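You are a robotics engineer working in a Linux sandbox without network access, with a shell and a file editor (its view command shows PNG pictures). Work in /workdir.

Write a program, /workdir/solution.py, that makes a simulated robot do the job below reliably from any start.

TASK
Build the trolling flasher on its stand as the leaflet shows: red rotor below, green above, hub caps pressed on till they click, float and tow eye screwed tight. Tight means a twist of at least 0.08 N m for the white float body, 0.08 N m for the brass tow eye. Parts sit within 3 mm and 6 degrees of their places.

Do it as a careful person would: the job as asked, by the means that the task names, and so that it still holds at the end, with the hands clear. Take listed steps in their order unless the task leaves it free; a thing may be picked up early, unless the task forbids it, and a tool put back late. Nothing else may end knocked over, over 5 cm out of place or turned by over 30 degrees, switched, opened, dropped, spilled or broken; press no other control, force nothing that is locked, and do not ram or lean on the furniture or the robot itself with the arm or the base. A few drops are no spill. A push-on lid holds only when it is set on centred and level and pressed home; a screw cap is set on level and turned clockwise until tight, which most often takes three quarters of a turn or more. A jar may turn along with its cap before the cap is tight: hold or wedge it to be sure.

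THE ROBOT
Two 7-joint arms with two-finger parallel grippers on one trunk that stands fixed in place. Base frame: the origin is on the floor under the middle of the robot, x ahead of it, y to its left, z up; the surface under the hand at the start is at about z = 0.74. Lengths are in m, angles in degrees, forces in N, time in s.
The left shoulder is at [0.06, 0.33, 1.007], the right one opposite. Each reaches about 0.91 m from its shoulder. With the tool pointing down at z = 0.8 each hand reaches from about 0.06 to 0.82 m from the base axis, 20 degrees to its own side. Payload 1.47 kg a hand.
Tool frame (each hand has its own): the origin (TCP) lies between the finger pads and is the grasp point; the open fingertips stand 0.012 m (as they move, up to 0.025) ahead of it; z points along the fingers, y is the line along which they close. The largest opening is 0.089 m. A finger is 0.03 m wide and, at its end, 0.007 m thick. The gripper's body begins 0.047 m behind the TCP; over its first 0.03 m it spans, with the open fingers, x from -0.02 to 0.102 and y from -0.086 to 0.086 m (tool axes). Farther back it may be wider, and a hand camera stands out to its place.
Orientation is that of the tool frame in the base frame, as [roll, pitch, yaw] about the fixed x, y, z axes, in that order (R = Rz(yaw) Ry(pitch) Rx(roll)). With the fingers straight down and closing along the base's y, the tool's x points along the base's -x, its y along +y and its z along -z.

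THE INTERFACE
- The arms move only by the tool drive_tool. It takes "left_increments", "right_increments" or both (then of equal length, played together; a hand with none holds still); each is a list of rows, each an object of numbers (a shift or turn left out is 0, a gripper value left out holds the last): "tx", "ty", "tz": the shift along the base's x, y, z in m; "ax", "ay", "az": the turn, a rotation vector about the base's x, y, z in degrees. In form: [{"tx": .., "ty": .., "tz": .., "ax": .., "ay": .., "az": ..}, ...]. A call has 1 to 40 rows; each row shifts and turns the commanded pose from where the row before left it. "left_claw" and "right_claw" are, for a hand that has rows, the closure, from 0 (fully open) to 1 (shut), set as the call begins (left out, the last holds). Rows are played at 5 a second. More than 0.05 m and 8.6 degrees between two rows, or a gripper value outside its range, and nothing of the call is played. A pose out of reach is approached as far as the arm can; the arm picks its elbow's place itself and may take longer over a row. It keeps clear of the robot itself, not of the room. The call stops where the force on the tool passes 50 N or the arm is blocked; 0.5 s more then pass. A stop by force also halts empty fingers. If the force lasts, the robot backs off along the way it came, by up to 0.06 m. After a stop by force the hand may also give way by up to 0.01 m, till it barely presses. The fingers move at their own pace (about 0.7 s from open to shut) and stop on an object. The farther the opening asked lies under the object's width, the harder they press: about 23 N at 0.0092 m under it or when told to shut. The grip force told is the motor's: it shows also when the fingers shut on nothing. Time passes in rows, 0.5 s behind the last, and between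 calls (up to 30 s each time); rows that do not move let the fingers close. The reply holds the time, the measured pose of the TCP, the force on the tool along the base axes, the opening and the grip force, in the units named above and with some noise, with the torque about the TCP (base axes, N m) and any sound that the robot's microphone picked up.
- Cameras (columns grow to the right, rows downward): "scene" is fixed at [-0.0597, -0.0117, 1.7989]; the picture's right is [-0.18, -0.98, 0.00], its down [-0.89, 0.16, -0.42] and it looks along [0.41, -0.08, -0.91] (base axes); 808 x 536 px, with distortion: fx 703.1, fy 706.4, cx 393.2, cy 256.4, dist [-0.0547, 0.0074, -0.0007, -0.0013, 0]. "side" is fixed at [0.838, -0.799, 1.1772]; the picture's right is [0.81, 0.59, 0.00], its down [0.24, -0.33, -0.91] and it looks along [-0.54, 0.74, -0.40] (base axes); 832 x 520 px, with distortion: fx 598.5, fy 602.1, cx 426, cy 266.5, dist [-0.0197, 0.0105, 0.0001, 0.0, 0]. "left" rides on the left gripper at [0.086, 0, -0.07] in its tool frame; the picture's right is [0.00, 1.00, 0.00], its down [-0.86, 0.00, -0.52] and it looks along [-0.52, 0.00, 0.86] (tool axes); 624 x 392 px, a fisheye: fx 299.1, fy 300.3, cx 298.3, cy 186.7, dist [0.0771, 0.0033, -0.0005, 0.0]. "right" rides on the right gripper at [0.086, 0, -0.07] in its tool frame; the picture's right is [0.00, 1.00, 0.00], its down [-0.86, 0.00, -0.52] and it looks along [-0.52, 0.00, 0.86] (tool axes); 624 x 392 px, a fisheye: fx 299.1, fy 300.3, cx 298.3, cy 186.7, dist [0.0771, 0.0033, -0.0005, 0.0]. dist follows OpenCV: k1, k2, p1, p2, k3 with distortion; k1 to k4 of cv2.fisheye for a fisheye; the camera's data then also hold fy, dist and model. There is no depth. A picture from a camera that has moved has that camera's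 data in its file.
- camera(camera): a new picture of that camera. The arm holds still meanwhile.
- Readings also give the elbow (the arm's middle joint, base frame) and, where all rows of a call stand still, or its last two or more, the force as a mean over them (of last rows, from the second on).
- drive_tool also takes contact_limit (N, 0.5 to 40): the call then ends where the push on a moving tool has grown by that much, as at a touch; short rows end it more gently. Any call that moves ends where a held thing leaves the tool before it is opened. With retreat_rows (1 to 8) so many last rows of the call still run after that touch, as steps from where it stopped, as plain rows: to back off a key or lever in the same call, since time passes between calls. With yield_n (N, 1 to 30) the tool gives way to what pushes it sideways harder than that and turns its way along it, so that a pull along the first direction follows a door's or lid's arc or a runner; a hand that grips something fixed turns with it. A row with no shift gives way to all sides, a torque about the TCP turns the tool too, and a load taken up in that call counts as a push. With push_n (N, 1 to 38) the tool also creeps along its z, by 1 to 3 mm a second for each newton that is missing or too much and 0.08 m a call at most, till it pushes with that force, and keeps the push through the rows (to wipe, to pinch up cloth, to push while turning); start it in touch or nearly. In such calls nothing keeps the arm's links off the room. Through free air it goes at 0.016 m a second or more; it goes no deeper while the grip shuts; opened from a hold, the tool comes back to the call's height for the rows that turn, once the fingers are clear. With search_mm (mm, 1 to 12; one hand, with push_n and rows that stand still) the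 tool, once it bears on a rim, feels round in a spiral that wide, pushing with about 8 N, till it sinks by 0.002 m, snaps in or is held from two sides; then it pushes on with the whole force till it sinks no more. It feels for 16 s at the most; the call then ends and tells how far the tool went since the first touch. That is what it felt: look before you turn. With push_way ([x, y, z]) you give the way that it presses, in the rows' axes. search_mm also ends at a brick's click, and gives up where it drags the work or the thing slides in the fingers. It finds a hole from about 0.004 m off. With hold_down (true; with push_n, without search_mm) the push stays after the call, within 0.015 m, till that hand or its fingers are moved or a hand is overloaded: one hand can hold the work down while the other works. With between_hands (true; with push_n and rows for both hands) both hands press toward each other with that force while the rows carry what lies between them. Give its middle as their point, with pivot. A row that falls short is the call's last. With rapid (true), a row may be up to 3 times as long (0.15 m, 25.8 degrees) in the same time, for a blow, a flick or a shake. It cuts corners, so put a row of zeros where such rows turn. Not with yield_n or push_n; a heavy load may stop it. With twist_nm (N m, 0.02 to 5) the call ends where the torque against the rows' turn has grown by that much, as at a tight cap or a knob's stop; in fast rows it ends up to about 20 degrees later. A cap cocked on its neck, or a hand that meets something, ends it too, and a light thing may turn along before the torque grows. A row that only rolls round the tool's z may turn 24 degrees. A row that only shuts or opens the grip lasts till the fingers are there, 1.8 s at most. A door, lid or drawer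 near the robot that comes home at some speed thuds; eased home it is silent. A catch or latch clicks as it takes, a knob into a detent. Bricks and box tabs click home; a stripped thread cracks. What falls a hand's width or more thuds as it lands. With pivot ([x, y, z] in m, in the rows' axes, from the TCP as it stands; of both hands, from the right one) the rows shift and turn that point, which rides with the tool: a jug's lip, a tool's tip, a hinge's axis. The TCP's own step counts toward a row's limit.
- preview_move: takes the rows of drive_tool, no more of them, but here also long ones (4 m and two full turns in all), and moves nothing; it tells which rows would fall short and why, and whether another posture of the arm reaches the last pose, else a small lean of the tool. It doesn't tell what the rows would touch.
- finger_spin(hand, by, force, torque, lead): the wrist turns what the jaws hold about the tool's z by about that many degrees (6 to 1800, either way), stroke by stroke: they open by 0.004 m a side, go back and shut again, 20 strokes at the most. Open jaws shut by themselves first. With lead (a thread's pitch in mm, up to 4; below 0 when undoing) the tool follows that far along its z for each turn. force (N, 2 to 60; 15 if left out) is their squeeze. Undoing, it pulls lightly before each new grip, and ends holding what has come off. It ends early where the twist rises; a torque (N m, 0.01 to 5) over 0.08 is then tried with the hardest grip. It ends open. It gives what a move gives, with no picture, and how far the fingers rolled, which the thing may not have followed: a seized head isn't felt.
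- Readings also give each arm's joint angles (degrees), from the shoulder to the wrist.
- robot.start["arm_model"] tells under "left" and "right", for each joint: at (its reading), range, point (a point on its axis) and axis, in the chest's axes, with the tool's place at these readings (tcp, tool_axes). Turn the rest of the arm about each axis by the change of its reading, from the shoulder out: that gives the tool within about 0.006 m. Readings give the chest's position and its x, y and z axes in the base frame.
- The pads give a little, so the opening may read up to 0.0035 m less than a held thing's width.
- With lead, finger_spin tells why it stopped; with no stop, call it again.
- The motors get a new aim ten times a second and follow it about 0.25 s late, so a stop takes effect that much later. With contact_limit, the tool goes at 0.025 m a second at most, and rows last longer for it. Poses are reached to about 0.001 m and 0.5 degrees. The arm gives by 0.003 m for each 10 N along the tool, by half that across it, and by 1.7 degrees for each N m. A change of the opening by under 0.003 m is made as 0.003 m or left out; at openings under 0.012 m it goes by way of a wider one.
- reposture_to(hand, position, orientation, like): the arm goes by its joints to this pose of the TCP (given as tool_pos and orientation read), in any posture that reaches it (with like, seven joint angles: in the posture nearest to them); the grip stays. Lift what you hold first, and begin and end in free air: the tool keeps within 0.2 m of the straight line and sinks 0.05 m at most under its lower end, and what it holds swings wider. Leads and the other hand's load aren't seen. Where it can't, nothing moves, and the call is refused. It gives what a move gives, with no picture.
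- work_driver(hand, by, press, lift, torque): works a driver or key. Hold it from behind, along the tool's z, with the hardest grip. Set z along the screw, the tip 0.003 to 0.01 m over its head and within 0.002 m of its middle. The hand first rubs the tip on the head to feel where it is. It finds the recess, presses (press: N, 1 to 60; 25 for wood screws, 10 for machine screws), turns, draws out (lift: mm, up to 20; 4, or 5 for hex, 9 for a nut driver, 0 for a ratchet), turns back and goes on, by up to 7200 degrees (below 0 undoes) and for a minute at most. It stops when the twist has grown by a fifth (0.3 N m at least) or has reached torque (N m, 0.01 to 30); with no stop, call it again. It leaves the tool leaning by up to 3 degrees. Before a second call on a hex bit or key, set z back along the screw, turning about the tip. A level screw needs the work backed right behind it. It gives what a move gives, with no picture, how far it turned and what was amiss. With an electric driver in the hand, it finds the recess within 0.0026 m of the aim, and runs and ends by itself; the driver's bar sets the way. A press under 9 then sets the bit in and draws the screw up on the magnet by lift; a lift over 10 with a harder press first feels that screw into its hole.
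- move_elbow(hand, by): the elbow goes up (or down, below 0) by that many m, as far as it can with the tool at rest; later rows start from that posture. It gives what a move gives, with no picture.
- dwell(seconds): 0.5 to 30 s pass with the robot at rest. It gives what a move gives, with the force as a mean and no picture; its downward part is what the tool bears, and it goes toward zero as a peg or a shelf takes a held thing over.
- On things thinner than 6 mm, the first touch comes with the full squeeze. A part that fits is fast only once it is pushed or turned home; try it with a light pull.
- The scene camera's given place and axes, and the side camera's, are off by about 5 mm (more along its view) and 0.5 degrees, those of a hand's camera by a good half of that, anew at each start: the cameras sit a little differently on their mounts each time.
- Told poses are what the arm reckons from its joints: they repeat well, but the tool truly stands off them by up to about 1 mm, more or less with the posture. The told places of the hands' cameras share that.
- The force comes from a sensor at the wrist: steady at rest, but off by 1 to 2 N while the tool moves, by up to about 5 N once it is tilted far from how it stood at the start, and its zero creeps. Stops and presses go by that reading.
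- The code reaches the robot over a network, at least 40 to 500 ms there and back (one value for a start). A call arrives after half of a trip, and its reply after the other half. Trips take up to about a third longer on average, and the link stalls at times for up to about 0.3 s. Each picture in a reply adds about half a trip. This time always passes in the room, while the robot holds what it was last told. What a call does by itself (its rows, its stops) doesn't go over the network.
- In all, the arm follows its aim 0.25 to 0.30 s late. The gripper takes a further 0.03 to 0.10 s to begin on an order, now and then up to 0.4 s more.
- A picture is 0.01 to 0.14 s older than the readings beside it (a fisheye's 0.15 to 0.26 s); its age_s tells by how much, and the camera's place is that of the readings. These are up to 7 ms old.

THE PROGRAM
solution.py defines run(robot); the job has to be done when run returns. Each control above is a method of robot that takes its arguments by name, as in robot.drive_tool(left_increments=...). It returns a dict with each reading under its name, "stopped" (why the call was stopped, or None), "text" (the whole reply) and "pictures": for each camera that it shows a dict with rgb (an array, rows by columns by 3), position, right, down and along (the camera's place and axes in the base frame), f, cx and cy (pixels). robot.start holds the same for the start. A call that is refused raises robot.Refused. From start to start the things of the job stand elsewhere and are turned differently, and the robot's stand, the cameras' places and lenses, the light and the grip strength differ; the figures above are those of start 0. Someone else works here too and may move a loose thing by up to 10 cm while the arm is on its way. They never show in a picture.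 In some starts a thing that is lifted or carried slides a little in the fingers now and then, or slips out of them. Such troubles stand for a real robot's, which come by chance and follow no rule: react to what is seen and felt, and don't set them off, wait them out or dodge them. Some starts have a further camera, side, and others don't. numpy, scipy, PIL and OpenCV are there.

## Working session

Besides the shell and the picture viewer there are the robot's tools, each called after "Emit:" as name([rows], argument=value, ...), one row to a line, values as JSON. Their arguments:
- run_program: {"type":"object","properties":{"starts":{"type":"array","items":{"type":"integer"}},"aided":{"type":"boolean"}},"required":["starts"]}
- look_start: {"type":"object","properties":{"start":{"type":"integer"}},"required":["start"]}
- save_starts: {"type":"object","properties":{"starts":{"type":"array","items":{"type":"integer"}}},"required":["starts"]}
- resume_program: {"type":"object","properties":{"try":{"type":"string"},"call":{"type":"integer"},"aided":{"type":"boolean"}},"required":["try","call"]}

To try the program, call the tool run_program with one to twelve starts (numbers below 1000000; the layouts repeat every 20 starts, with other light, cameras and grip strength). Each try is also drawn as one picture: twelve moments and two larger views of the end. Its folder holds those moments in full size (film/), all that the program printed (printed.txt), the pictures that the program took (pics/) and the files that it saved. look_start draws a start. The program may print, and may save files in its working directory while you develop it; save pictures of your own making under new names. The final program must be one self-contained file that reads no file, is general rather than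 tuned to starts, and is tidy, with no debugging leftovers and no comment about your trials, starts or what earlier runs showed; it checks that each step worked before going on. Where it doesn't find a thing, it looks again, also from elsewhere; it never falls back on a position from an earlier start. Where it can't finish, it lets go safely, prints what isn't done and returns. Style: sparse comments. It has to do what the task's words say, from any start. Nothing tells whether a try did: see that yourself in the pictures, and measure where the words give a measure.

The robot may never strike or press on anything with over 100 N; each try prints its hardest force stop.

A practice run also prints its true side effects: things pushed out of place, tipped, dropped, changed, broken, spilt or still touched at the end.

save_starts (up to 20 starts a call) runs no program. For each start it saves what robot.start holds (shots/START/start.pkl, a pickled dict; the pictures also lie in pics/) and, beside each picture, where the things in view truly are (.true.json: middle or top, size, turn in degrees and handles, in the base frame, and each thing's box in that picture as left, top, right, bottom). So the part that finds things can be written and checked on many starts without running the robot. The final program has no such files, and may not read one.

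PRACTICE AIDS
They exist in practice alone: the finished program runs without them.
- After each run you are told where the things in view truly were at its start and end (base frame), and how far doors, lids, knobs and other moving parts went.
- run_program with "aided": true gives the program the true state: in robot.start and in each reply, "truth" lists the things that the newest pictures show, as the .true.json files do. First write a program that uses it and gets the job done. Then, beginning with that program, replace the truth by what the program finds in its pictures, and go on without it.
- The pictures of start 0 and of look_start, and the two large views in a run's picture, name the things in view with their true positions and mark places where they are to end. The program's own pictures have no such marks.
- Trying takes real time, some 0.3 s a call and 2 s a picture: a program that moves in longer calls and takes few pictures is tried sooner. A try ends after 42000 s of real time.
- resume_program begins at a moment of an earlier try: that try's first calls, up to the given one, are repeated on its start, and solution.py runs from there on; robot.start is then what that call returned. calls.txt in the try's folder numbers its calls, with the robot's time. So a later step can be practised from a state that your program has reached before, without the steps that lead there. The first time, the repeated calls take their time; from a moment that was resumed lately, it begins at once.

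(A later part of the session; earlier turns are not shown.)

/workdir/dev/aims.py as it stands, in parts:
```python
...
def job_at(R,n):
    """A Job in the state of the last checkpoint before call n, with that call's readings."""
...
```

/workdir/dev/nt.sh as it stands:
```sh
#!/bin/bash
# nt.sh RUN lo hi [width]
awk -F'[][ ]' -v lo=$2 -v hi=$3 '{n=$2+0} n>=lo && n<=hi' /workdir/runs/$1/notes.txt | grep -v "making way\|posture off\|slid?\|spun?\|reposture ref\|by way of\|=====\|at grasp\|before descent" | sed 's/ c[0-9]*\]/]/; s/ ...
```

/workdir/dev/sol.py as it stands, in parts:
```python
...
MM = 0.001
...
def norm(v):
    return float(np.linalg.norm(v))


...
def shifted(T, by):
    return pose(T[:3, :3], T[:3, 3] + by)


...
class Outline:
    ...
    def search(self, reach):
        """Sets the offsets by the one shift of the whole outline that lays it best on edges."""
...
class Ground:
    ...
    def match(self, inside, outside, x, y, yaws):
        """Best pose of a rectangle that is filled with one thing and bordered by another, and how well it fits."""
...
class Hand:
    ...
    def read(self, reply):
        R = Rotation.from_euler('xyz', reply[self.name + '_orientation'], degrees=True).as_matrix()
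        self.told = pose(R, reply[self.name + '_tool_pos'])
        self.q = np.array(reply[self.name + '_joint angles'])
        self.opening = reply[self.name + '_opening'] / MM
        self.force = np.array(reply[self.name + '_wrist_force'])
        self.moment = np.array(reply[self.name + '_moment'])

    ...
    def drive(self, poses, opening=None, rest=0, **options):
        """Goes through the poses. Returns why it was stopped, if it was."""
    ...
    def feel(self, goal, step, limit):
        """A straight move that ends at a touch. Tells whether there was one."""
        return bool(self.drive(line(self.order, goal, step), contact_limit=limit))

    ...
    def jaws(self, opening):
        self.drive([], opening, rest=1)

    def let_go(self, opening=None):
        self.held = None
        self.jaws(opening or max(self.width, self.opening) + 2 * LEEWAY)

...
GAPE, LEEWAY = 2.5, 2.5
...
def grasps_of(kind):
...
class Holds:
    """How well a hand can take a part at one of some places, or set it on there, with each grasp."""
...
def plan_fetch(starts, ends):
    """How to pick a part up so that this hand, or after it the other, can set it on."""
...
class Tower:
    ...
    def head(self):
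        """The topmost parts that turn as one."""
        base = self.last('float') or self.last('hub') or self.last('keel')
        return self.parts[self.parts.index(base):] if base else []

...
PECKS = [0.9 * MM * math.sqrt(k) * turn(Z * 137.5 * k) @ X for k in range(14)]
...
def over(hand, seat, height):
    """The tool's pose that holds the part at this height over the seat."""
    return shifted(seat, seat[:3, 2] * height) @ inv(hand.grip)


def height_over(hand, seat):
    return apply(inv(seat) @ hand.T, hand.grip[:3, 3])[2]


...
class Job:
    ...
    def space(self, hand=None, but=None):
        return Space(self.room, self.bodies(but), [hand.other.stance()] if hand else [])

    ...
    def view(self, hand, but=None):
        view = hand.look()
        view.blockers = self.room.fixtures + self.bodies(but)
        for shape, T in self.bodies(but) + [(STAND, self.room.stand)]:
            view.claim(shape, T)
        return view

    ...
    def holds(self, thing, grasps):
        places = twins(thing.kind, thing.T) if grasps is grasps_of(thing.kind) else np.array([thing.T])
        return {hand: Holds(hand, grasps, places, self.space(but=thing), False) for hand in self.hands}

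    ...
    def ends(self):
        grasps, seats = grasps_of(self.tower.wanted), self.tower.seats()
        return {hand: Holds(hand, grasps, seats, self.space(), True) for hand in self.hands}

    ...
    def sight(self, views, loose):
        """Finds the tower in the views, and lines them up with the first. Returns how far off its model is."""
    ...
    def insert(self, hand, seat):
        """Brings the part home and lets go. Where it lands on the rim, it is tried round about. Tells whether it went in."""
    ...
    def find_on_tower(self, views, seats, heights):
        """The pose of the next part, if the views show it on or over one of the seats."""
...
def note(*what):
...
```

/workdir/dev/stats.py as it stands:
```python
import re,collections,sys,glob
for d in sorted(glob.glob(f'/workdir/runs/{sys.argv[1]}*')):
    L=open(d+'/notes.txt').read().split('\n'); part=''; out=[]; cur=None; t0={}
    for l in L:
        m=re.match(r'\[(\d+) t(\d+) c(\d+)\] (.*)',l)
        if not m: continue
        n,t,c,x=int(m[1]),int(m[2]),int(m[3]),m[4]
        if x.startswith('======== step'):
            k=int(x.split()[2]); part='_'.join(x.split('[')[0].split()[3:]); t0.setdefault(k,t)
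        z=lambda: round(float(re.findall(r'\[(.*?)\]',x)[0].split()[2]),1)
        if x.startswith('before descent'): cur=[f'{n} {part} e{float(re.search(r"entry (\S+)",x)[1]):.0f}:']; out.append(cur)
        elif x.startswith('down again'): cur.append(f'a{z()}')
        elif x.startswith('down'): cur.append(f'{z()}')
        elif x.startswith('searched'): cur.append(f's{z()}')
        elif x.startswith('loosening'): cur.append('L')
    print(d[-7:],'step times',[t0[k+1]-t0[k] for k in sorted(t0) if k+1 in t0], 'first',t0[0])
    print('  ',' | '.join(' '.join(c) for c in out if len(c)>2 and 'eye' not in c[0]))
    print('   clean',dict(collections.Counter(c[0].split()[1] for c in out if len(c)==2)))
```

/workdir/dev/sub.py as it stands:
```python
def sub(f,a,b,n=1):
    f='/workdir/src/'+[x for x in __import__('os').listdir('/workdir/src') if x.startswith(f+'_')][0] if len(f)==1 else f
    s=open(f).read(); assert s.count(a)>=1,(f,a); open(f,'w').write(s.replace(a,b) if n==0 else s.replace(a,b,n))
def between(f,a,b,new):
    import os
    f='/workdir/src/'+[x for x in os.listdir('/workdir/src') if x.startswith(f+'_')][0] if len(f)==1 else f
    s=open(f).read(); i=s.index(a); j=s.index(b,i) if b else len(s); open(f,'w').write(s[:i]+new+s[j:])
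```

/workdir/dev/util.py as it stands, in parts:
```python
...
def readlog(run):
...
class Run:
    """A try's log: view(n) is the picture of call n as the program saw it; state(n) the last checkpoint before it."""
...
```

```bash
cd /workdir; dev/nt.sh 013_start5 335 425 150 | grep -v "^\[[0-9]* t[0-9]*\] \(sight\)" | cut -c1-150; echo; dev/nt.sh 013_start5 555 575 150;  echo; dev/nt.sh 013_start5 668 2000 150
```

```text
[337 t536] on tower red cap [-0.19 -0.45 0.73] [1.24 1.23 3.53] 0.99 0.7
[344 t546] examined float free 870.95 moved [-0.38 -0.51 0.46] tilt 89.61 89.84 0.82 0.66
[344 t546] plan 4.11 left width 30 q 0.91 lean 16.49 pass model
[348 t555] last look [0.46 0.51 0.16] 0.09 0.91 0.76
[351 t560] shut 29.5 of 30 [ 0. -0.4 0.3] 28.0
[352 t561] hand over 0.26 width 5 q 0.26 at [ 0.42 -0.2 0.78]
[357 t567] grip left [-1.01 0.09 0.33] [ 0. 0.66 -0.08] judge 0.82 0.71 opening 29.5
[360 t573] shut 4.8 of 5 [1.3 0.4 0.7] 26.7
[369 t586] grip right [-0.26 0.26 1.52] [ 0.44 -0.9 -0. ] judge 0.84 0.76 opening 4.8
[371 t592] stopped right stopped in row 8 : touch
[371 t592] down [-0.81 0.14 3.18] [0.2 0.5 0.4]
[374 t599] pulled 90.0 -2.7
[379 t615] stroke 3.7 90.0 0.01 [-0.2 0.6 2.8] 4.8 [516.02 -2.43 939.97]
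[383 t630] stroke 3.2 90.0 0.02 [-0.4 0.8 3.3] 4.8 [516.32 -2.63 940.47]
[387 t644] stroke 2.7 90.0 0.01 [0.2 1.3 2.6] 4.8 [515.72 -2.73 939.57]
[391 t660] stroke 2.2 90.0 0.02 [0.1 0.2 2.9] 4.8 [516.02 -2.03 939.57]
[395 t677] stroke 1.7 90.0 0.01 [0.2 0.4 3.3] 4.8 [516.32 -2.23 939.97]
[399 t692] stroke 1.2 90.0 0.02 [0. 1. 3.] 4.8 [516.42 -2.93 939.67]
[403 t705] stroke 0.7 90.0 0.0 [0.4 0.5 2.8] 4.8 [516.62 -1.63 940.27]
[407 t721] stroke 0.2 90.0 0.02 [0.5 0.1 2.6] 4.8 [515.92 -2.53 940.27]
[411 t723] on tower float [-0.31 -0.31 -0.17] [1.17 0.04 2.17] 0.88 0.73
[411 t723] wrench right 0.45 [28.17 49.27 1.28 59.82 13.34 97.36 28.01] [ 22.41 25.35 2.24 102.25 33.77 60.28 65.49]
[416 t733] last look [0.2 0.56 0.91] 0.99 0.84 0.79
[419 t739] shut 29.5 of 30 [0.2 0.8 0.1] 28.1
[421 t741] stopped right stopped in row 4 : the torque grew by the amount asked [-0.1 1.4 0.5] [ 0.08 -0.03 -0.1 ]
[421 t741] stroke 5 -16.95 -0.13 [-0.1 1.4 0.5] 29.5 [525.46 -5.23 873.53]
[422 t743] stroke 5 -11.95 0.12 [0.4 0.7 5.1] 29.5 [525.26 -5.03 873.43]
[423 t744] stroke 5 -6.95 0.14 [-0.8 -0.3 5.7] 29.5 [525.26 -5.93 873.13]

[557 t941] on tower green vane [ 0.1 0.28 -0.74] [ 1.52 -0.32 0.26] 0.96 0.72
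[561 t946] examined green vane free 1367.51 moved [ 0.17 0.39 -0.18] tilt 73.93 72.89 0.97 0.5
[561 t946] no plan
[561 t946] plan 1.78 right width 22.64 q 1.34 lean 0.0 move rough
[563 t952] last look [-0.15 -0.31 -0.2 ] 0.52 0.97 0.65
[566 t958] shut 22.3 of 22.64 [0.6 0.1 0.4] 27.6
[570 t966] put down [ 0.54 -0.49 0.75] up [0.08 0.95 0.29] drop 1.0 [ 0.24 -0.21 -0.8 ]
[572 t968] SETBACK Setback the green vane had to be moved into the open

[670 t1129] examined eye flat 681.68 moved [-0.55 0.11 0.33] tilt 102.78 102.8 0.93 0.55
[670 t1129] plan 6.81 left width 26.0 q 2.4 lean 12.8 pass model
[675 t1143] last look [-0.76 -0.02 0.12] 0.06 0.97 0.61
[678 t1149] shut 4.1 of 26.0 [ 1.5 -1.2 14.2] 25.2
[680 t1152] SETBACK Lost the fingers missed the eye
[707 t1183] survey [ 0.52 -0. ] 89.84 [('eye', [410, -146, 764], 67, 267)]
[713 t1197] examined eye free 472.3 moved [2.24 2.82 1.26] tilt 67.17 70.02 0.88 0.66
[713 t1197] no plan
[713 t1197] plan 0.7 right width 4.0 q 0.69 lean 4.98 move model
[716 t1206] last look [-0.08 -0.49 -0.01] 0.1 0.86 0.67
[719 t1211] shut 4.1 of 4.0 [0.6 0.1 0.1] 25.9
[723 t1221] stopped right stopped in row 11 : touch
[723 t1221] put down [ 0.43 -0.27 0.75] up [0. 0. 1.] drop 1.0 [-0.41 0.32 0.03]
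[725 t1223] SETBACK Setback the eye had to be moved into the open
[731 t1231] examined eye flat 552.71 moved [-0.01 0.44 -0.69] tilt 0.11 0.07 0.94 0.4
[731 t1231] plan 0.4 right width 4.0 q 0.4 lean 0.07 set model
[733 t1235] last look [-0.04 -0.16 0.24] 0.07 0.91 0.59
[736 t1240] shut 4.1 of 4.0 [ 0.4 0.3 -0.1] 25.3
[742 t1250] sight [0.06 0.05 0.01] [0.44 0.4 0.04] apart [-0.02 -0.3 -1.63] 0.95 0.66
[742 t1250] grip right [-0.1 -0.35 0.43] [ 0.46 -0.54 -0.18] judge 0.78 0.6 opening 4.1
[744 t1255] stopped right stopped in row 7 : touch
[744 t1255] down [-0.9 -0.14 7.32] [0.3 0.4 0.4]
[747 t1262] pulled 90.0 -0.3
[749 t1268] stopped right stopped in row 10 : touch
[749 t1268] down [ 0.05 -1.12 7.31] [-0.1 0.2 0.5]
[752 t1274] pulled 90.0 -0.4
[754 t1280] stopped right stopped in row 11 : touch
[754 t1280] down [0.18 0.63 4.62] [0.4 0.4 0.2]
[757 t1287] pulled 90.0 -4.2
[762 t1306] stroke 5.5 90.0 0.01 [0.6 0.3 3. ] 4.1 [513.83 -2.1 992.17]
[766 t1322] stroke 5.0 90.0 0.02 [0.8 0. 3.2] 4.1 [513.23 -1.6 992.77]
[770 t1335] stroke 4.5 90.0 0.02 [ 0.6 -0.1 2.7] 4.1 [513.83 -2.1 992.17]
[774 t1349] stroke 4.0 90.0 0.02 [ 0.6 -0.2 2.7] 4.1 [513.13 -1.8 992.77]
[778 t1364] stroke 3.5 90.0 0.01 [ 0.6 0.2 -0.1] 4.1 [513.73 -1.8 992.17]
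[782 t1380] stroke 3.0 90.0 0.02 [0.9 0.3 2.8] 4.1 [513.73 -2. 991.87]
[786 t1395] stroke 2.5 90.0 0.02 [0.4 0. 2.6] 4.1 [514.03 -2. 993.27]
[790 t1405] stopped right stopped in row 14 : the torque grew by the amount asked [0.1 0.7 0.8] [-0.01 0.04 -0.07]
[790 t1405] stroke 2.0 -17.5 -0.06 [0.1 0.7 0.8] 4.1 [516.13 -1.8 992.77]
[791 t1406] stroke 2.0 -12.5 0.11 [0.3 1.4 4. ] 4.1 [517.03 -2.2 992.77]
[792 t1408] stroke 2.0 -7.5 0.14 [0.3 0.9 4. ] 4.1 [516.83 -2.6 992.77]
[796 t1411] on tower eye [0.91 1.07 0.83] [-0.17 -0.04 7.4 ] 0.84 0.7
```

```bash
cd /workdir; cat > tmp/s1.py <<'E'
import re,glob
for d in sorted(glob.glob('runs/01[0-3]*')):
    L=open(d+'/notes.txt').read().split('\n'); out=[]; part=''; cur=None
    for l in L:
        m=re.match(r'\[(\d+) t(\d+).*?\] (.*)',l)
        if not m: continue
        n,x=int(m[1]),m[3]
        if x.startswith('===='): part=''.join(w[0] for w in x.split('[')[0].split()[3:])
        if x.startswith('plan'):
            w=re.search(r'width (\S+)',x); le=re.search(r'lean (\S+)',x); info=f"w{float(w[1]):.0f}l{float(le[1]):.0f}" if w and le else x[:20]
        if x.startswith('hand over'): info='HO'
        if x.startswith('shut'):
            f=re.findall(r'\[(.*?)\]',x)[0].split(); cur=[f'{part}:{info}f{float(f[2]):.1f}',n]; out.append(cur)
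        if 'slipped' in x and 'SETBACK' in x and cur: cur[0]+=f'**SLIP+{n-cur[1]}@{n}'
    print(d[5:],len(out),' '.join(c[0] for c in out if 'SLIP' in c[0] or 'w1l' in c[0] or 'w8l' in c[0]))
E
python tmp/s1.py; grep -h "slid?" runs/01[23]*/notes.txt | wc -l; grep -h "\] grip" runs/013*/notes.txt | awk '{gsub(/[][]/," "); if (($6^2+$8^2)>6 || $10^2>16) print}' | cut -c1-120
```

```text
010_start2 1 
010_start5 10 rv:w1l50f0.4 rv:w1l46f0.4 rv:w1l45f0.7
011_start2 8 
011_start4 1 k:w12l0f0.5**SLIP+3@45
011_start5 11 rv:w1l50f0.2 rv:w1l46f0.2 rv:w1l45f0.7
012_start0 26 gv:w8l30f1.3 gv:HOf-0.5**SLIP+5@603 gv:w1l47f0.6 gv:w1l47f0.7
012_start1 31 rv:w1l49f-0.1 rv:w8l5f-0.1 gv:w1l44f0.3 gv:w1l47f-1.3
012_start10 25 rv:w1l34f0.2
012_start13 31 rv:w12l20f-0.7**SLIP+2@151 rv:w38l0f1.5**SLIP+3@249 rv:w8l4f-0.6 rv:w1l48f-1.0 f:w5l8f0.0**SLIP+2@375 gv:w1l47f0.2 gv:w1l26f0.3
012_start4 31 rv:w1l46f0.8 rv:w8l5f0.7 rv:w1l37f0.9**SLIP+5@228 rv:w8l5f0.9 gv:w1l30f0.0 e:w4l0f1.1**SLIP+2@1028
012_start7 43 rv:w1l47f0.4 rv:w1l50f0.8 rv:HOf0.4**SLIP+6@299 rv:w1l28f0.9 rv:w1l55f-0.6 b:w15l0f1.0**SLIP+2@774 gh:w15l15f0.3**SLIP+4@858 gv:w12l20f-0.4**SLIP+2@1001 gv:w1l49f-1.0 gv:w1l34f-0.3 b:w15l0f0.5**SLIP+13@1273 e:w4l0f-0.1**SLIP+50@1451
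013_start2 9 rv:w1l35f0.2
013_start5 30 rv:w1l50f1.3**SLIP+2@137 rv:w1l48f0.3 rv:w1l46f1.5**SLIP+3@248 rv:w8l9f0.2 gv:w1l47f1.5 gv:w1l47f0.0
013_start8 32 rv:w1l56f0.3 rv:w1l49f-0.2 rv:w8l17f-0.5 rv:w1l46f-0.2 gv:w1l50f0.8 gv:w24l0f4.6**SLIP+3@601 gv:w1l46f2.1**SLIP+1@679 gv:w8l4f0.1**SLIP+2@717 gv:w1l46f0.4
157
 69 t119 c34  grip left  -0.01 -0.31 0.46    0.14 4.12 -0.   judge 0.95 0.56 opening 14.9
 218 t352 c70  grip left  -0.91 0.31 0.21   0.07 4.16 0.01  judge 0.9 0.61 opening 1.2
 303 t486 c91  grip right  -0.7 -0.35 -3.12   -0.37 0.29 0.22  judge 0.96 0.7 opening 12.0
 443 t776 c104  grip left   1.32 0.44 -2.44   -0.06 1.18 0.   judge 0.99 0.56 opening 14.9
 466 t809 c107  grip right   0.46 0.08 -2.94   0.48 0.63 0.16  judge 0.91 0.73 opening 14.9
 540 t914 c116  grip right   1.23 -0.36 2.16   -0.95 3.24 -0.26  judge 0.86 0.74 opening 1.2
 551 t934 c117  grip left  -1.22 0.4 2.13   0.26 2.96 0.81  judge 0.91 0.65 opening 12.0
 190 t317 c48  grip right   1.44 -0.48 -2.36   -0.92 1.29 -0.6   judge 0.91 0.69 opening 12.0
 471 t881 c114  grip left   1.79 0.03 -2.54    0.13 -3.91 0.   judge 0.96 0.53 opening 14.4
 853 t1470 c201  grip right  -0.13 -0.12 3.12   -0.29 -1.6 1.17  judge 0.76 0.64 opening 13.2
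```

```bash
cd /workdir; export OMP_NUM_THREADS=1; python - <<'E'
import sys; sys.path[:0]=['/workdir/dev']
from util import *
L=readlog('/workdir/runs/013_start8')
print(L[408][2]['text'][-420:]); print(L[408][1]['left_increments'][:2], L[408][1]['left_increments'][-4:])
for name in ('013_start8','013_start5'):
    L=readlog('/workdir/runs/'+name); t=0; cpu=0; acc=collections.Counter(); cnt=collections.Counter()
    for n,(c,a,r,p) in enumerate(L):
        if isinstance(r,dict) and 'time' in r:
            k=c if c!='drive_tool' else 'twist' if 'twist_nm' in a else 'feel' if 'contact_limit' in a else 'rapid' if a.get('rapid') else 'jaws' if any('claw' in x for x in a) else 'rows'
            dt=r['time']-t; t=r['time']; d=p-cpu; cpu=p; acc[k]+=dt-d; acc['cpu']+=d; cnt[k]+=1
            if k=='twist' and name[-1]=='5': print(n,len(a.get('left_increments',a.get('right_increments'))),round(dt,1),end=' | ')
    print(name,{k:(round(v),cnt[k]) for k,v in acc.items()})
E
head -5 runs/013_start8/calls.txt; ls runs/013_start8/pics | wc -l
```

```text
t_force: [0.3, 0.2, 0.6]
right_mean force: [0.37, 0.2, 0.66]
right_moment: [-0.07, 0.07, 0.01]
right_opening: 0.0888
right_grasp_force: 0.0
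right_joint angles: [157.3, -31.4, -114.2, 154.2, 9.7, -42.4, 76.9]
right_elbow: [0.2358, -0.3519, 1.2458]
left joints allow a turn about the tool's z of: [110.0, -230.0]
chest position: [-0.0, -0.0001, 1.007]
chest axes: [[1.0, 0.0, 0.0001], [0.0, 1.0, 0.0], [-0.0001, 0.0, 1.0]]
[{'tx': 0.0001406335396923475, 'ty': 3.572704480314659e-07, 'tz': -0.0014988407698324213, 'ax': 0.05219400445076704, 'ay': 0.02037528660056992, 'az': -5.999738380429196}, {'tx': 0.00012639141982973, 'ty': -1.8047285000807878e-05, 'tz': 1.03823789132651e-06, 'ax': 0.05219400445076716, 'ay': 0.02037528660057006, 'az': -5.999738380429207}] [{'tx': -0.00012738080894802994, 'ty': -8.626077242709917e-06, 'tz': -1.13742847973608e-06, 'ax': 0.052194004450767, 'ay': 0.020375286600570218, 'az': -5.999738380429233}, {}, {}, {}]
013_start8 {'start': (-1, 1), 'cpu': (205, 0), 'reposture_to': (576, 226), 'rows': (233, 168), 'jaws': (218, 156), 'feel': (174, 58), 'twist': (152, 17), 'rapid': (45, 15)}
373 12 3.1 | 379 33 10.1 | 383 33 10.1 | 387 33 8.5 | 391 33 10.5 | 395 33 11.6 | 399 33 9.3 | 403 33 7.3 | 407 33 10.8 | 421 14 1.4 | 746 12 3.1 | 751 12 3.1 | 756 12 3.3 | 762 33 11.3 | 766 33 9.7 | 770 33 7.3 | 774 33 8.5 | 778 33 10.1 | 782 33 9.7 | 786 33 9.7 | 790 33 4.5 | 013_start5 {'start': (-1, 1), 'cpu': (155, 0), 'reposture_to': (456, 180), 'rows': (229, 159), 'jaws': (209, 152), 'feel': (161, 56), 'twist': (162, 21), 'rapid': (48, 16)}
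1 3.8 s reposture_to
2 4.0 s camera
3 7.5 s reposture_to
4 7.7 s camera
5 7.9 s camera
514
```

```bash
cd /workdir; python dev/stats.py 012 | cut -c1-700; python dev/stats.py 013 | cut -c1-600; ls tmp/src_c*; grep -n "search_mm" -B8 -A8 tmp/src_c7/*.py 2>/dev/null | head -60
```

```text
_start0 step times [67, 46, 65, 71, 41, 43, 59, 43, 594, 51, 44, 46, 38, 231, 192, 52, 84] first 41
   102 red_hub e43: 36.8 s36.8 a36.7 L | 223 red_vane e10: 10.8 s1.9 a1.9 | 489 bead e67: 61.2 s0.5 a0.5 | 665 green_vane e10: 9.9 s9.6 a8.5 | 673 green_vane e10: 4.9 s0.1 a-1.8 | 826 bead e21: 14.6 s14.2 a13.6 L
   clean {'keel': 1, 'bead': 1, 'red_vane': 3, 'red_cap': 1, 'float': 1, 'green_hub': 1, 'green_vane': 3, 'green_cap': 1}
_start1 step times [59, 38, 58, 52, 34, 226, 36, 50, 466, 59, 39, 37, 41, 60, 55, 137, 46] first 33
   75 bead e55: 49.2 s0.6 a0.6 | 104 red_hub e43: 37.2 s-0.1 a-0.2 | 196 red_vane e10: 13.2 s13.2 a13.2 | 205 red_vane e10: 14.2 s13.8 a13.5 | 215 red_vane e10: 15.9 s15.6 a15.6 | 351 red_cap e19: 19.5 s13.6 a13.6 L | 583 bead e67: 59.7 s59.9 a60.0 L
   clean {'keel': 1, 'red_vane': 4, 'float': 1, 'green_hub': 1, 'green_vane': 4, 'green_cap': 1, 'bead': 1, 'eye': 1}
start10 step times [56, 38, 47, 31, 28, 30, 49, 42, 476, 48, 129, 31, 33, 30, 36, 41, 40] first 30
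   73 bead e55: 49.5 s1.1 a1.1 | 100 red_hub e43: 37.1 s0.5 a0.4 | 445 bead e67: 65.3 s-0.1 a-0.1 | 521 green_hub e55: 49.0 s48.5 a48.5 L
   clean {'keel': 1, 'red_vane': 4, 'red_cap': 1, 'float': 1, 'green_vane': 4, 'green_cap': 1, 'bead': 1}
start13 step times [59, 46, 32, 40, 117, 30, 155, 68, 441, 55, 48, 55, 36, 66, 34, 43, 61] first 32
   75 bead e55: 55.8 s0.9 a0.6 | 350 red_cap e19: 13.1 s13.8 a13.2 L | 602 green_hub e55: 48.5 s-0.2 a-0.3 | 797 bead e21: 13.9 s13.9 a13.8 L
   clean {'keel': 1, 'red_hub': 1, 'red_vane': 4, 'float': 1, 'bead': 1, 'green_vane': 4, 'green_cap': 1}
_start4 step times [61, 51, 42, 32, 53, 60, 167, 63, 513, 185, 56, 35, 31, 39, 64, 153, 150] first 35
   73 bead e55: 49.2 s49.2 a48.4 L | 101 red_hub e43: 37.3 s25.7 a26.1 L | 331 red_cap e19: 13.1 s13.1 a13.4 L | 568 bead e67: 63.1 s63.1 a62.9 L | 628 bead e67: 65.5 s65.5 a65.5 | 636 bead e67: 55.1 s-0.3 a-0.6 | 665 green_hub e55: 48.4 s48.1 a48.1 L | 812 green_cap e31: 30.8 s30.9 a30.8 | 820 green_cap e31: 31.2 s31.4 a31.1 | 828 green_cap e31: 31.4 s31.5 a31.5 | 842 green_cap e31: 24.4 s1.9 a1.8 | 914 bead e21: 14.1 s14.0 a14.1 L
   clean {'keel': 1, 'red_vane': 4, 'float': 1, 'green_vane': 4}
_start7 step times [66, 95, 44, 48, 37, 91, 601, 62, 566, 161, 206, 41, 41, 335, 77, 77, 192] first 40
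   86 bead e55: 49.6 s0.9 a0.9 | 362 red_vane e10: 8.7 s8.1 a8.2 | 371 red_vane e10: 5.5 s4.5 a4.6 L | 554 red_cap e19: 13.4 s2.3 a2.3 | 595 float e9: 6.1 s5.6 a5.6 | 920 green_hub e55: 54.6 s54.9 a54.6 | 928 green_hub e55: 49.3 s49.6 a49.5 L | 1237 green_cap e31: 25.2 s25.5 a25.2 L | 1333 bead e21: 14.5 s14.5 a14.6 L
   clean {'keel': 1, 'red_hub': 1, 'red_vane': 4, 'bead': 1, 'green_vane': 4}
_start2 step times [55, 45, 33, 30, 33, 40, 109] first 35
   70 bead e55: 55.5 55.5 0.7
   clean {'keel': 1, 'red_hub': 1, 'red_vane': 4, 'red_cap': 1}
_start5 step times [58, 36, 34, 29, 131, 51, 118, 43, 187, 59, 37, 31, 29, 62, 90, 51, 38] first 36
   
   clean {'keel': 1, 'bead': 3, 'red_hub': 1, 'red_vane': 4, 'red_cap': 1, 'float': 1, 'green_hub': 1, 'green_vane': 4, 'green_cap': 1}
_start8 step times [56, 42, 40, 34, 67, 53, 253, 49, 202, 62, 36, 34, 59, 39, 295, 43, 41] first 34
   357 red_cap e18: 18.9 18.8 1.6
   clean {'keel': 1, 'bead': 3, 'red_hub': 1, 'red_vane': 4, 'float': 1, 'green_hub': 1, 'green_vane': 4, 'green_cap': 1, 'eye': 1}
tmp/src_c5:
a_geom.py
b_shape.py
c_parts.py
d_view.py
e_fit.py
f_find.py
g_room.py
h_arm.py
i_hand.py
j_plan.py
k_tower.py
l_job.py

tmp/src_c6:
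a_geom.py
b_shape.py
c_parts.py
d_view.py
e_fit.py
f_find.py
g_room.py
h_arm.py
i_hand.py
j_plan.py
k_tower.py
l_job.py

tmp/src_c7:
a_geom.py
b_shape.py
c_parts.py
d_view.py
e_fit.py
f_find.py
g_room.py
h_arm.py
i_hand.py
j_plan.py
k_tower.py
l_job.py

tmp/src_c8:
a_geom.py
b_shape.py
c_parts.py
d_view.py
e_fit.py
f_find.py
g_room.py
h_arm.py
i_hand.py
j_plan.py
k_tower.py
l_job.py
tmp/src_c7/l_job.py-461-        kind, entry, down = hand.held, self.tower.entry(), -seat[:3, 2]
tmp/src_c7/l_job.py-462-        near = entry - 0.003 if kind.sort in SCREWED else 0.004 if kind.sort == 'cap' else 0.002
tmp/src_c7/l_job.py-463-        hand.glide(over(hand, seat, entry + 0.003))
tmp/src_c7/l_job.py-464-        note('before descent', apply(inv(seat) @ hand.T, hand.grip[:3, 3]) / MM, 'entry', entry / MM, 'lean', angle(hand.T[:3, 2], -Z))
tmp/src_c7/l_job.py-465-        mouth = over(hand, seat, max(entry - 0.008, 0))
tmp/src_c7/l_job.py-466-        hand.drive(line(hand.order, mouth, 0.0015) + line(mouth, over(hand, seat, -0.002), 0.003), contact_limit=6)
tmp/src_c7/l_job.py-467-        note('down', apply(inv(seat) @ hand.T, hand.grip[:3, 3]) / MM, hand.force)
tmp/src_c7/l_job.py-468-        if height_over(hand, seat) > near:
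tmp/src_c7/l_job.py:469:            hand.drive([], rest=2, push_n=6, search_mm=3, push_way=down.tolist())
tmp/src_c7/l_job.py-470-            note('searched', apply(inv(seat) @ hand.T, hand.grip[:3, 3]) / MM, hand.force)
tmp/src_c7/l_job.py-471-            hand.feel(shifted(hand.order, down * (height_over(hand, seat) + 0.002)), 0.003, 6)
tmp/src_c7/l_job.py-472-            note('down again', apply(inv(seat) @ hand.T, hand.grip[:3, 3]) / MM, hand.force)
tmp/src_c7/l_job.py-473-        if height_over(hand, seat) > entry - 0.003:
tmp/src_c7/l_job.py-474-            return False
tmp/src_c7/l_job.py-475-        if height_over(hand, seat) > near:
tmp/src_c7/l_job.py-476-            note('loosening')
tmp/src_c7/l_job.py-477-            hand.let_go()
```

```bash
cd /workdir; cat dev/mock.py; cat dev/mk.sh dev/build.sh dev/sub.py tmp/e4.py | head -80
```

```text
import sys; sys.path.insert(0,'/workdir/dev')
from util import *
import sol, copy, os
RGB={RED:(150,35,30),GREEN:(35,110,55),PINK:(190,70,105),GOLD:(160,125,35),ORANGE:(200,110,50),PALE:(185,178,168),GREY:(48,46,44),WOOD:(170,135,92),MAT:(80,94,79)}
class Refused(Exception): pass
class Mock:
    Refused=Refused
    def __init__(s,n,seed=0):
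        s.start=pickle.load(open(f'/workdir/shots/{n}/start.pkl','rb')); s.room,s.things=load_state(f'/workdir/tmp/world{n}.pkl')
        keep=[]
        for k in KINDS.values(): keep+=sorted([t for t in s.things if t.kind is k],key=lambda t:-t.merit)[:sum(a==k.name for a,_ in STEPS)]
        s.things=keep
        s.chain={h:x.chain for h,x in Rig(s).hands.items()}; s.rng=np.random.default_rng(seed)
        s.q={h:np.array(s.start[h+'_joint angles']) for h in HANDS}; s.T={h:toolpose(s.start,h) for h in HANDS}
        s.o={h:88.9 for h in HANDS}; s.held={h:None for h in HANDS}; s.t=0; s.n=0; s.pics=0; s.rays={}; s.turns={}; s.F={h:np.zeros(3) for h in HANDS}; s.M={h:np.zeros(3) for h in HANDS}; s.aim=float(os.environ.get('AIM',0)); s.err={}; s.on={}; s.slip=float(os.environ.get('SLIP',0)); s.slide=float(os.environ.get('SLIDE',0)); s.mover=float(os.environ.get('MOVE',0))
    def reply(s,stopped=None,**k):
        s.n+=1; sol._state['n']=s.n; sol._state['time']=s.t
        r={'stopped':stopped,'text':'','time':s.t}
        for h in HANDS:
            r.update({h+'_tool_pos':s.T[h][:3,3].copy(),h+'_orientation':Rotation.from_matrix(s.T[h][:3,:3]).as_euler('xyz',degrees=True),h+'_joint angles':s.q[h].copy(),
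                      h+'_opening':s.o[h]*MM,h+'_wrist_force':s.F[h]+s.rng.normal(size=3)*0.2,h+'_moment':s.M[h]+s.rng.normal(size=3)*0.012,h+'_grasp_force':0})
        return {**r,**k}
    def put(s,h,T):
        old,s.T[h]=s.T[h],T; s.F[h]=np.zeros(3); s.M[h]=np.zeros(3)
        if not s.held[h]: return
        t,G=s.held[h]
        if id(t) not in s.turns: t.T=T@G; return
        a=-turn_of(T@inv(old))[2]; tq=0.015+0.003*max(0,s.turns[id(t)]+a-1400)
        if s.o[h]<7 and t.kind.sort=='float' and tq>0.035: a,tq=0,0.035
        s.turns[id(t)]+=a; t.T=turned(t.T,turn(Z*-a),t.T[:3,3]); t.T[2,3]=TABLE+dict(STEPS)[t.kind.name]*MM+3.6*MM*max(0,1-s.turns[id(t)]/1400)
        d=(T@G)[:3,3]-t.T[:3,3]; s.F[h]=Z*np.clip(-d[2]*3000,-1.6,20); s.M[h]=Z*tq*(s.turns[id(t)]>1400 or a>0)
        if norm(d)>0.008: print('  DRAG',s.n,h,d.round(3))
        if tq>0.22: print('  STRIP',s.n,tq)
    def audit(s,h,what):
        held=[x[0] for x in s.held.values() if x]; o=OTHER[h]
        sp=Space(s.room,bodies_of(t for t in s.things if t not in held))
        st=Stance(s.chain[h],s.T[h],s.q[h],s.o[h]); so=Stance(s.chain[o],s.T[o],s.q[o],s.o[o])
        c=min(sp.of_bodies(st.bodies,0.005),apart(st.bodies,so.bodies,0.005),Space(s.room,[],[so]).of_arms(st,0.005)+0.01)
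        if c<-0.8*MM: print('  HIT',s.n,h,what,round(c/MM,1))
    def floor(s,h):
        t=s.held[h][0]
        if t.kind.sort=='bead' and t.T[2,2]<-0.9: t.T=twins(t.kind,t.T)[-1]; s.held[h]=(t,inv(s.T[h])@t.T)
        low=apply(t.T,t.shape.vertices)[:,2].min()
        if norm((t.T[:3,3]-s.room.stand[:3,3])[:2])<0.025 and t.T[2,2]>0.98:
            hs=[z for n,z in STEPS if n==t.kind.name and not (t.kind.sort=='bead' and any(x is not t and x.kind is t.kind and abs(x.T[2,3]+0.006*x.T[2,2]-0.006-TABLE-z*MM)<0.003 and norm((x.T-s.room.stand)[:2,3])<0.01 for x in s.things))]
            off=(t.T-s.room.stand)[:2,3]; off=(off if t.kind.sort!='vane' else min(((t.T-S@pose(None,[HOLE_RADIUS,0,0]))[:2,3] for x in s.things if x.kind.sort=='hub' for S in twins(x.kind,x.T)),key=norm))+s.err.setdefault(id(t),s.rng.normal(size=2)*s.aim*MM); z=t.T[2,3]-TABLE
            top={'keel':32,'vane':min(hs)+10}.get(t.kind.sort,103 if min(hs)<100 else 207.7)*MM
            if z<top-0.0015: s.err[id(t)]=s.err[id(t)]*0; s.on[id(t)]=True
            elif z>top+0.003: s.on[id(t)]=False
            if norm(off)>1.4*MM and not s.on.get(id(t)): return z-top
            return z-(min(hs)+3.6*(t.kind.sort in('float','eye')))*MM
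        return s.room.support(apply(t.T,t.shape.vertices)).min()
    def drive_tool(s,**k):
        h=next(h for h in HANDS if h+'_increments' in k); rows=k[h+'_increments']; assert 1<=len(rows)<=40; stopped=None; m0=s.M[h][2]; late=0
        if h+'_claw' in k:
            o=88.9*(1-k[h+'_claw']); s.t+=0.6
            if s.held[h] and o>s.o[h]+1:
                if not s.held[OTHER[h]] and id(s.held[h][0]) not in s.turns:
                    t=s.held[h][0]; f=s.floor(h); t.T=shifted(t.T,-Z*f)
                s.held[h]=None; s.put(h,s.T[h])
            if o<s.o[h] and not s.held[h]:
                for t in s.things:
                    p=apply(inv(s.T[h])@t.T,t.shape.cloud)/MM; tip=finger_tip(o); p=p[(abs(p[:,0])<14.7)&(p[:,2]<tip-1.2)&(p[:,2]>tip-40)&(abs(p[:,1])<s.o[h]/2)]
                    if len(p)>2 and np.ptp(p[:,1])>o:
                        o=np.ptp(p[:,1])+0.1
                        if not s.held[OTHER[h]] and id(t) not in s.turns: t.T=shifted(t.T,-s.T[h][:3,1]*(p[:,1].max()+p[:,1].min())/2*MM)
                        s.held[h]=(t,inv(s.T[h])@t.T); break
            if not(s.held[h] and o<s.o[h]-20 and False): s.o[h]=o
        for r in rows:
            d=np.array([r.get(a,0) for a in('tx','ty','tz','ax','ay','az')],float); assert norm(d[:3])<=0.05 and (norm(d[3:])<=8.6*(1+2*bool(k.get('rapid'))) or norm(d[3:])<=24 and abs(unit(d[3:])@s.T[h][:3,2])>0.999),d
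            T=pose(turn(d[3:])@s.T[h][:3,:3],s.T[h][:3,3]+d[:3]); q,c=s.chain[h].descend(s.q[h][None],T[None]); s.t+=0.2
            if gap(s.chain[h].forward(q)[0][0],T)[0]>0.006: print('  REACH',s.n,h); break
            s.q[h]=q[0]; s.put(h,T); s.audit(h,'rows')
            if s.held[h] and 'contact_limit' in k and d[2]<0 and s.floor(h)<0:
                t=s.held[h][0]; s.put(h,shifted(T,-Z*s.floor(h))); stopped="touch row's line"
                if t.kind.sort in SCREWED and norm((t.T-s.room.stand)[:2,3])<0.004 and t.T[2,3]-TABLE<dict(STEPS)[t.kind.name]*MM+0.004: s.turns[id(t)]=0
                break
            if 'twist_nm' in k and s.M[h][2]-m0>k['twist_nm']:
                late+=1
                if late>2: stopped="twist row's line"; break
            if norm(d[:3])>0.005 and s.trouble(h): stopped='the held thing left the tool'; break
        s.t+=0.6; return s.reply(stopped,**({'heard':'snap'} if stopped and k.get('contact_limit',0)>25 else {}))
    def scatter(s,t,xy):
        ups=[*t.kind.ups,*({'vane':[unit([-0.2,0.28,0.94]),unit([-0.1,0.95,0.28])],'float':[unit([0.99,0,-0.14])]}.get(t.kind.sort,[]))]; up=ups[s.rng.integers(len(ups))]
        sp=Space(s.room,bodies_of(x for x in s.things if x is not t))
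        for r in np.arange(0,0.3,0.002):
            p=np.r_[xy+s.rng.normal(size=2)*r,TABLE]
            for z in (0,0.012):
                R=turn(Z*s.rng.uniform(0,360))@swing(up,Z); T=pose(R,p+Z*(z-((t.shape.vertices-t.shape.middle)@up).min())-R@t.shape.middle); P=apply(T,t.shape.cloud)
                if sp.of_points(P).min()>-0.2*MM and s.room.allows(P).all() and s.room.support(apply(T,t.shape.middle)[None]*[1,1,0]+[0,0,TABLE+z+0.001])[0]<0.002 and p[0]>0.25:
                    t.T=T; t.lie='free'; print('  scatter',s.n,t.kind.name,t.core.round(3),round(angle(T[:3,2],Z))); return
    def trouble(s,h):
        if s.rng.random()<s.mover:
            free=[t for t in s.things if norm((t.T-s.room.stand)[:2,3])>0.03 and all(not x or x[0] is not t for x in s.held.values())]
            if free:
                t=min(free,key=lambda t:norm(t.core-s.T[h][:3,3])); s.scatter(t,t.core[:2]+s.rng.normal(size=2)*0.04)
        if not s.held[h] or s.held[OTHER[h]]: return False
        t,G=s.held[h]
        if s.floor(h)<0.015 or norm((t.T-s.room.stand)[:2,3])<0.006: return False
        if s.rng.random()<s.slide:
            G=shifted(turned(G,turn(Y*s.rng.normal()*10),Z*0.018),np.array([s.rng.normal()*2,0,abs(s.rng.normal())*2])*MM); s.held[h]=(t,G); s.put(h,s.T[h]); print('  slide',s.n,t.kind.name)
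        if s.rng.random()<s.slip:
            s.held[h]=None; s.o[h]=0; s.scatter(t,t.core[:2]); return True
    def reposture_to(s,hand,position,orientation,like):
        a,b=s.q[hand],np.array(like); s.t+=1.1+abs(a-b).max()/55
        for f in np.linspace(0,1,12)[1:-1]:
            s.q[hand]=a+f*(b-a); s.put(hand,s.chain[hand].forward(s.q[hand][None])[0][0]); s.audit(hand,'swing')
        s.q[hand]=b; s.put(hand,pose(Rotation.from_euler('xyz',orientation,degrees=True).as_matrix(),np.array(position)+s.rng.normal(size=3)*0.0003)); return s.reply('the held thing left the tool' if s.trouble(hand) else None)
    def finger_spin(s,hand,**k):
        if s.held[hand]:
            s.put(hand,shifted(s.T[hand],-Z*(s.floor(hand)+0.004))); s.held[hand]=None; s.o[hand]+=8
        s.t+=10; return s.reply('tight')
    def dwell(s,seconds): s.t+=seconds; return s.reply()
    def camera(s,camera):
        p=dict(s.start['pictures'][camera]); s.pics+=1; s.t+=0.25
        if camera in HANDS:
            C=s.T[camera]@MOUNT; p.update(position=C[:3,3],right=C[:3,0],down=C[:3,1],along=C[:3,2])
        v=View(p); W,H=v.size
        if camera not in s.rays: s.rays[camera]=(v.rays(np.dstack(np.meshgrid(np.arange(W),np.arange(H))))@v.T[:3,:3]).astype(np.float32)
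        rays=s.rays[camera]@v.T[:3,:3].T.astype(np.float32); depth=np.where(rays[...,2]<-0.01,(TABLE-v.eye[2])/np.minimum(rays[...,2],-0.01),9); im=np.zeros((H,W,3),np.float32)+RGB[MAT]
        P=v.eye+rays*depth[...,None]; im[(s.room.heights[Ground.cells(P)]>TABLE)|(depth>2)]=(170,160,150)
        for shape,T in s.room.fixtures+bodies_of(s.things)+[b for h in HANDS for b in gripper(s.T[h],s.o[h])[:2 if h==camera else 3]]:
            eye=apply(inv(T),v.eye); ends=np.r_[shape.starts,len(shape.planes)]
            for k,(V,c) in enumerate(shape.solids):
                V=apply(T,V)
                if ((V-v.eye)@v.T[:3,2]).min()<0.02: continue
                uv=v.project(np.vstack([V,(V+np.roll(V,1,0))/2,(V+np.roll(V,2,0))/2])); lo=np.maximum(uv.min(0)-6,0).astype(int); hi=np.minimum(uv.max(0)+7,v.size).astype(int)
                if (hi<=lo).any(): continue
                box_=np.s_[lo[1]:hi[1],lo[0]:hi[0]]; r=rays[box_]@T[:3,:3].astype(np.float32); pl=shape.planes[ends[k]:ends[k+1]].astype(np.float32)
                sl=r@pl[:,:3].T; t=-(pl[:,:3]@eye.astype(np.float32)+pl[:,3])/np.where(sl==0,1e-9,sl); e=np.where(sl<0,t,0); i=e.argmax(-1); e=e.max(-1); hit=(e<np.where(sl<0,9,t).min(-1))&(e<depth[box_])&(e>0)
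                n=pl[i[hit],:3]; col=np.array(RGB[c])*(0.75+0.3*(n@T[:3,:3].T)@unit([0.4,0.25,0.9]))[:,None]
                pt=eye+r[hit]*e[hit][:,None]
                for loop,side in shape.rims:
                    L=loop*MM; ins=(abs((pt-L[0])@side)<1e-4)&(np.cross(np.roll(L,1,0)-L,pt[:,None]-L)@side*np.sign(np.cross(L[-1]-L[0],L.mean(0)-L[0])@side)>0).all(1); col[ins]*=0.4
                im[box_][hit]=col; depth[box_][hit]=e[hit]
        p['rgb']=(cv2.GaussianBlur(im,(0,0),0.6)+s.rng.normal(size=im.shape)*1.5).clip(0,255).astype(np.uint8); s.n+=1
        return {'pictures':{camera:p},'stopped':None}
if __name__=='__main__':
    import os,shutil
    for n in map(int,sys.argv[1:]):
        d=f'/workdir/tmp/mock{n}'; shutil.rmtree(d,ignore_errors=True); os.makedirs(d); os.chdir(d); sol._state['file']='notes.txt'
        if not os.environ.get('SHOW'): sol.show=lambda *a,**k:None
        m=Mock(n,int(os.environ.get('SEED',0))); job=Job(m); t0=time.process_time()
        if not os.environ.get('SURVEY'):
            def survey():
                job.room=job.tower.room=job.room or copy.deepcopy(m.room,{id(x):x for x in(TRAY,KEEL_TRAY)}); job.surveys+=1; job.surveyed=True
                job.loose=[Thing(t.kind,t.T.copy(),t.lie,t.merit) for t in m.things if norm((t.T-m.room.stand)[:2,3])>0.025]
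            job.survey=survey
            for h in job.hands: T=perch(0.42,0.38*h.side,0.97); h.reposture(T,h.chain.posture(T))
        print('start',n,end=' ')
        job.build(); print('  sim',round(m.t),'calls',m.n,'pics',m.pics,'twists',[round(0.015+0.003*(a-1400),2) for a in m.turns.values()],'cpu',round(time.process_time()-t0))
        os.system('grep -h SETBACK notes.txt | head -12')
#!/bin/bash
cd /workdir; dev/build.sh; cat dev/sol.py "$@" dev/logwrap.py > solution.py; python -m pyflakes solution.py 2>/dev/null | head; python -c "import solution"
#!/bin/bash
cd /workdir; cat src/[a-z]_*.py dev/devtools.py > dev/sol.py
def sub(f,a,b,n=1):
    f='/workdir/src/'+[x for x in __import__('os').listdir('/workdir/src') if x.startswith(f+'_')][0] if len(f)==1 else f
    s=open(f).read(); assert s.count(a)>=1,(f,a); open(f,'w').write(s.replace(a,b) if n==0 else s.replace(a,b,n))
def between(f,a,b,new):
    import os
    f='/workdir/src/'+[x for x in os.listdir('/workdir/src') if x.startswith(f+'_')][0] if len(f)==1 else f
    s=open(f).read(); i=s.index(a); j=s.index(b,i) if b else len(s); open(f,'w').write(s[:i]+new+s[j:])
import sys; sys.path.insert(0,'/workdir/dev')
from aims import *
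def mockjob(w,f):
    rb=Fake(); rb.start=pickle.load(open(f'/workdir/shots/{w}/start.pkl','rb')); job=Job(rb); st=load_state(f)
    job.room=job.tower.room=st['room']; job.loose,job.tower.parts=st['loose'],st['parts']; job.__dict__.update(st['extra'])
    for h in job.hands: h.__dict__.update(st['hands'][h.name])
    return job
if __name__=='__main__':
  jobs=[mockjob(2,'/workdir/tmp/mock2/state_0523.pkl')]+[job_at(Run(name),n) for name,n in (('012_start4',1081),('012_start7',1057),('012_start7',1084),('012_start7',1377),('012_start13',877))]
  for job in jobs:
    print('stand',(job.room.stand[:2,3]*1000).round(),len(job.tower.parts))
    for h in job.hands:
        out=[]
        for r in (False,True):
            for x,y,z in PARKS[:3]:
                t=time.time(); legs=job.space(h).route(h,perch(x,y*h.side,z),r); out.append((legs and len(legs),round(time.time()-t,1)))
        print(' ',h.name,(h.T[:3,3]*1000).round(),h.q.round(),round(job.space(h).clearance(h.stance(),0.03)*1000),out)
```

```bash
cd /workdir; export OMP_NUM_THREADS=1
cat > tmp/ed.py <<'E'
import sys; sys.path.insert(0,'/workdir/dev')
from sub import sub,between
between('k','''        sorts = [part.kind.sort for part in self.head()]
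''','''    def head(self):''','''        if not any(part.kind.sort == 'hub' for part in self.head()):
            return []
        blades = [part.T[:3, 0] for part in self.head() if part.kind.sort == 'vane']
        period = 360 if norm(sum(blades)) > 0.5 else 180 if len(blades) == 2 else 90
        return [(-36, -24, -12, 12, 24, 36), range(48, period - 47, 12)][:1 + (period > 90)]

''')
between('l','''        if height_over(hand, seat) > 0.004:
            hand.let_go()''','''        self.rig.sounds = \'\'''','''        for offset in PECKS[:5]:
            if height_over(hand, seat) > 0.004:
                hand.let_go(hand.width + 2 * LEEWAY + 2)
                hand.drive([shifted(hand.order, Z * 0.005)], rest=3)
                hand.feel(over(hand, shifted(seat, offset), 0.001), 0.003, 6)
                hand.jaws(0)
                note('freed', height_over(hand, seat) / MM, hand.opening)
        if height_over(hand, seat) > 0.004:
            return False
''')
sub('l','''    def ends(self):
        grasps, seats = grasps_of(self.tower.wanted), self.tower.seats()
        return {hand: Holds(hand, grasps, seats, self.space(), True) for hand in self.hands}''','''    def ends(self, but=None):
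        grasps, seats = grasps_of(self.tower.wanted), self.tower.seats()
        return {hand: Holds(hand, grasps, seats, self.space(but=but), True) for hand in self.hands}''')
sub('l','plan = plan_fetch(self.holds(thing, grasps_of(kind)), self.ends())','plan = plan_fetch(self.holds(thing, grasps_of(kind)), self.ends(thing))')
E
python tmp/ed.py; dev/build.sh
cat > tmp/neg.py <<'E'
import sys,os; sys.path[:0]=['/workdir/dev']
from aims import *
got=[]
sol.note=lambda *a:got.append(a); sol.show=lambda *a,**k:None
for name in sys.argv[1:]:
    R=Run(name); L=[l for l in open(R.dir+'/notes.txt')]
    for i,l in enumerate(L):
        if 'on tower' in l and '=====' in L[i+1] and 'True' not in L[i+1]:
            n=int(l[1:].split()[0]); job=job_at(R,n); 
            if job.slack or not os.path.exists(f'{R.dir}/state_{n:04d}.pkl'): pass
            kind,seats,entry=job.tower.wanted,job.tower.seats(),job.tower.entry(); seats=seats if kind.sort=='vane' else seats[:1]
            V=[R.view(n-1),R.view(n)]; got.clear()
            try: D=job.sight(V,[(kind.shape,seats[0])]*(kind.sort!='vane'))
            except Setback as e: print(name,n,e); continue
            T=job.find_on_tower(V,D@seats,np.arange(0,entry+0.002,0.007)); g=got[-1]
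            print(name[4:],n,g[1],g[2].round(0),round(g[4],2),round(g[5],2),'FALSE' if T is not None else '')
E
python tmp/neg.py 013_start2 013_start5 013_start8
```

```text
start2 51 bead [-0.  0. 38.] 0.0 0.37 
start2 79 red hub [ 4. -0. 39.] 0.04 0.18 
start2 102 red vane [-1. -0.  3.] 0.52 0.12 
start2 124 red vane [-2.  3. -0.] 0.48 0.19 
start2 147 red vane [-3. -1.  1.] 0.54 0.14 
start2 171 red vane [ 1. -3.  3.] 0.18 0.12 
start2 240 red cap [-3. -2. -3.] 0.83 0.15 
start5 52 bead [-0.  0. 35.] 0.0 0.36 
start5 77 red hub [ 2.  3. 39.] 0.0 0.13 
start5 99 red vane [-1.  2.  0.] 0.52 0.18 
start5 121 red vane [-2. -2. -2.] 0.34 0.28 
start5 200 red vane [-5.  3.  3.] 0.35 0.23 
start5 235 red vane [-2. -1.  0.] 0.39 0.16 
start5 309 red cap [1. 0. 3.] 0.6 0.22 
start5 337 float [-0.  2.  6.] 0.41 0.12 
start5 411 bead [-5. -3. 64.] 0.0 0.15 
start5 449 green hub [ 1. -4. 60.] 0.0 0.02 
start5 472 green vane [ 3. -2.  1.] 0.59 0.18 
start5 495 green vane [-2. -3.  1.] 0.49 0.19 
start5 517 green vane [-2.  2. -1.] 0.49 0.17 
start5 557 green vane [ 0. -0.  2.] 0.47 0.12 
start5 613 green cap [-3.  0. -2.] 0.87 0.26 
start5 641 bead [-4. -1. 17.] 0.0 0.22 
start5 664 eye [ 5. -1. 13.] 0.0 0.12 Traceback (most recent call last):
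  File "/workdir/tmp/neg.py", line 8, in <module>
    if 'on tower' in l and '=====' in L[i+1] and 'True' not in L[i+1]:
                                      ~^^^^^
IndexError: list index out of range
```

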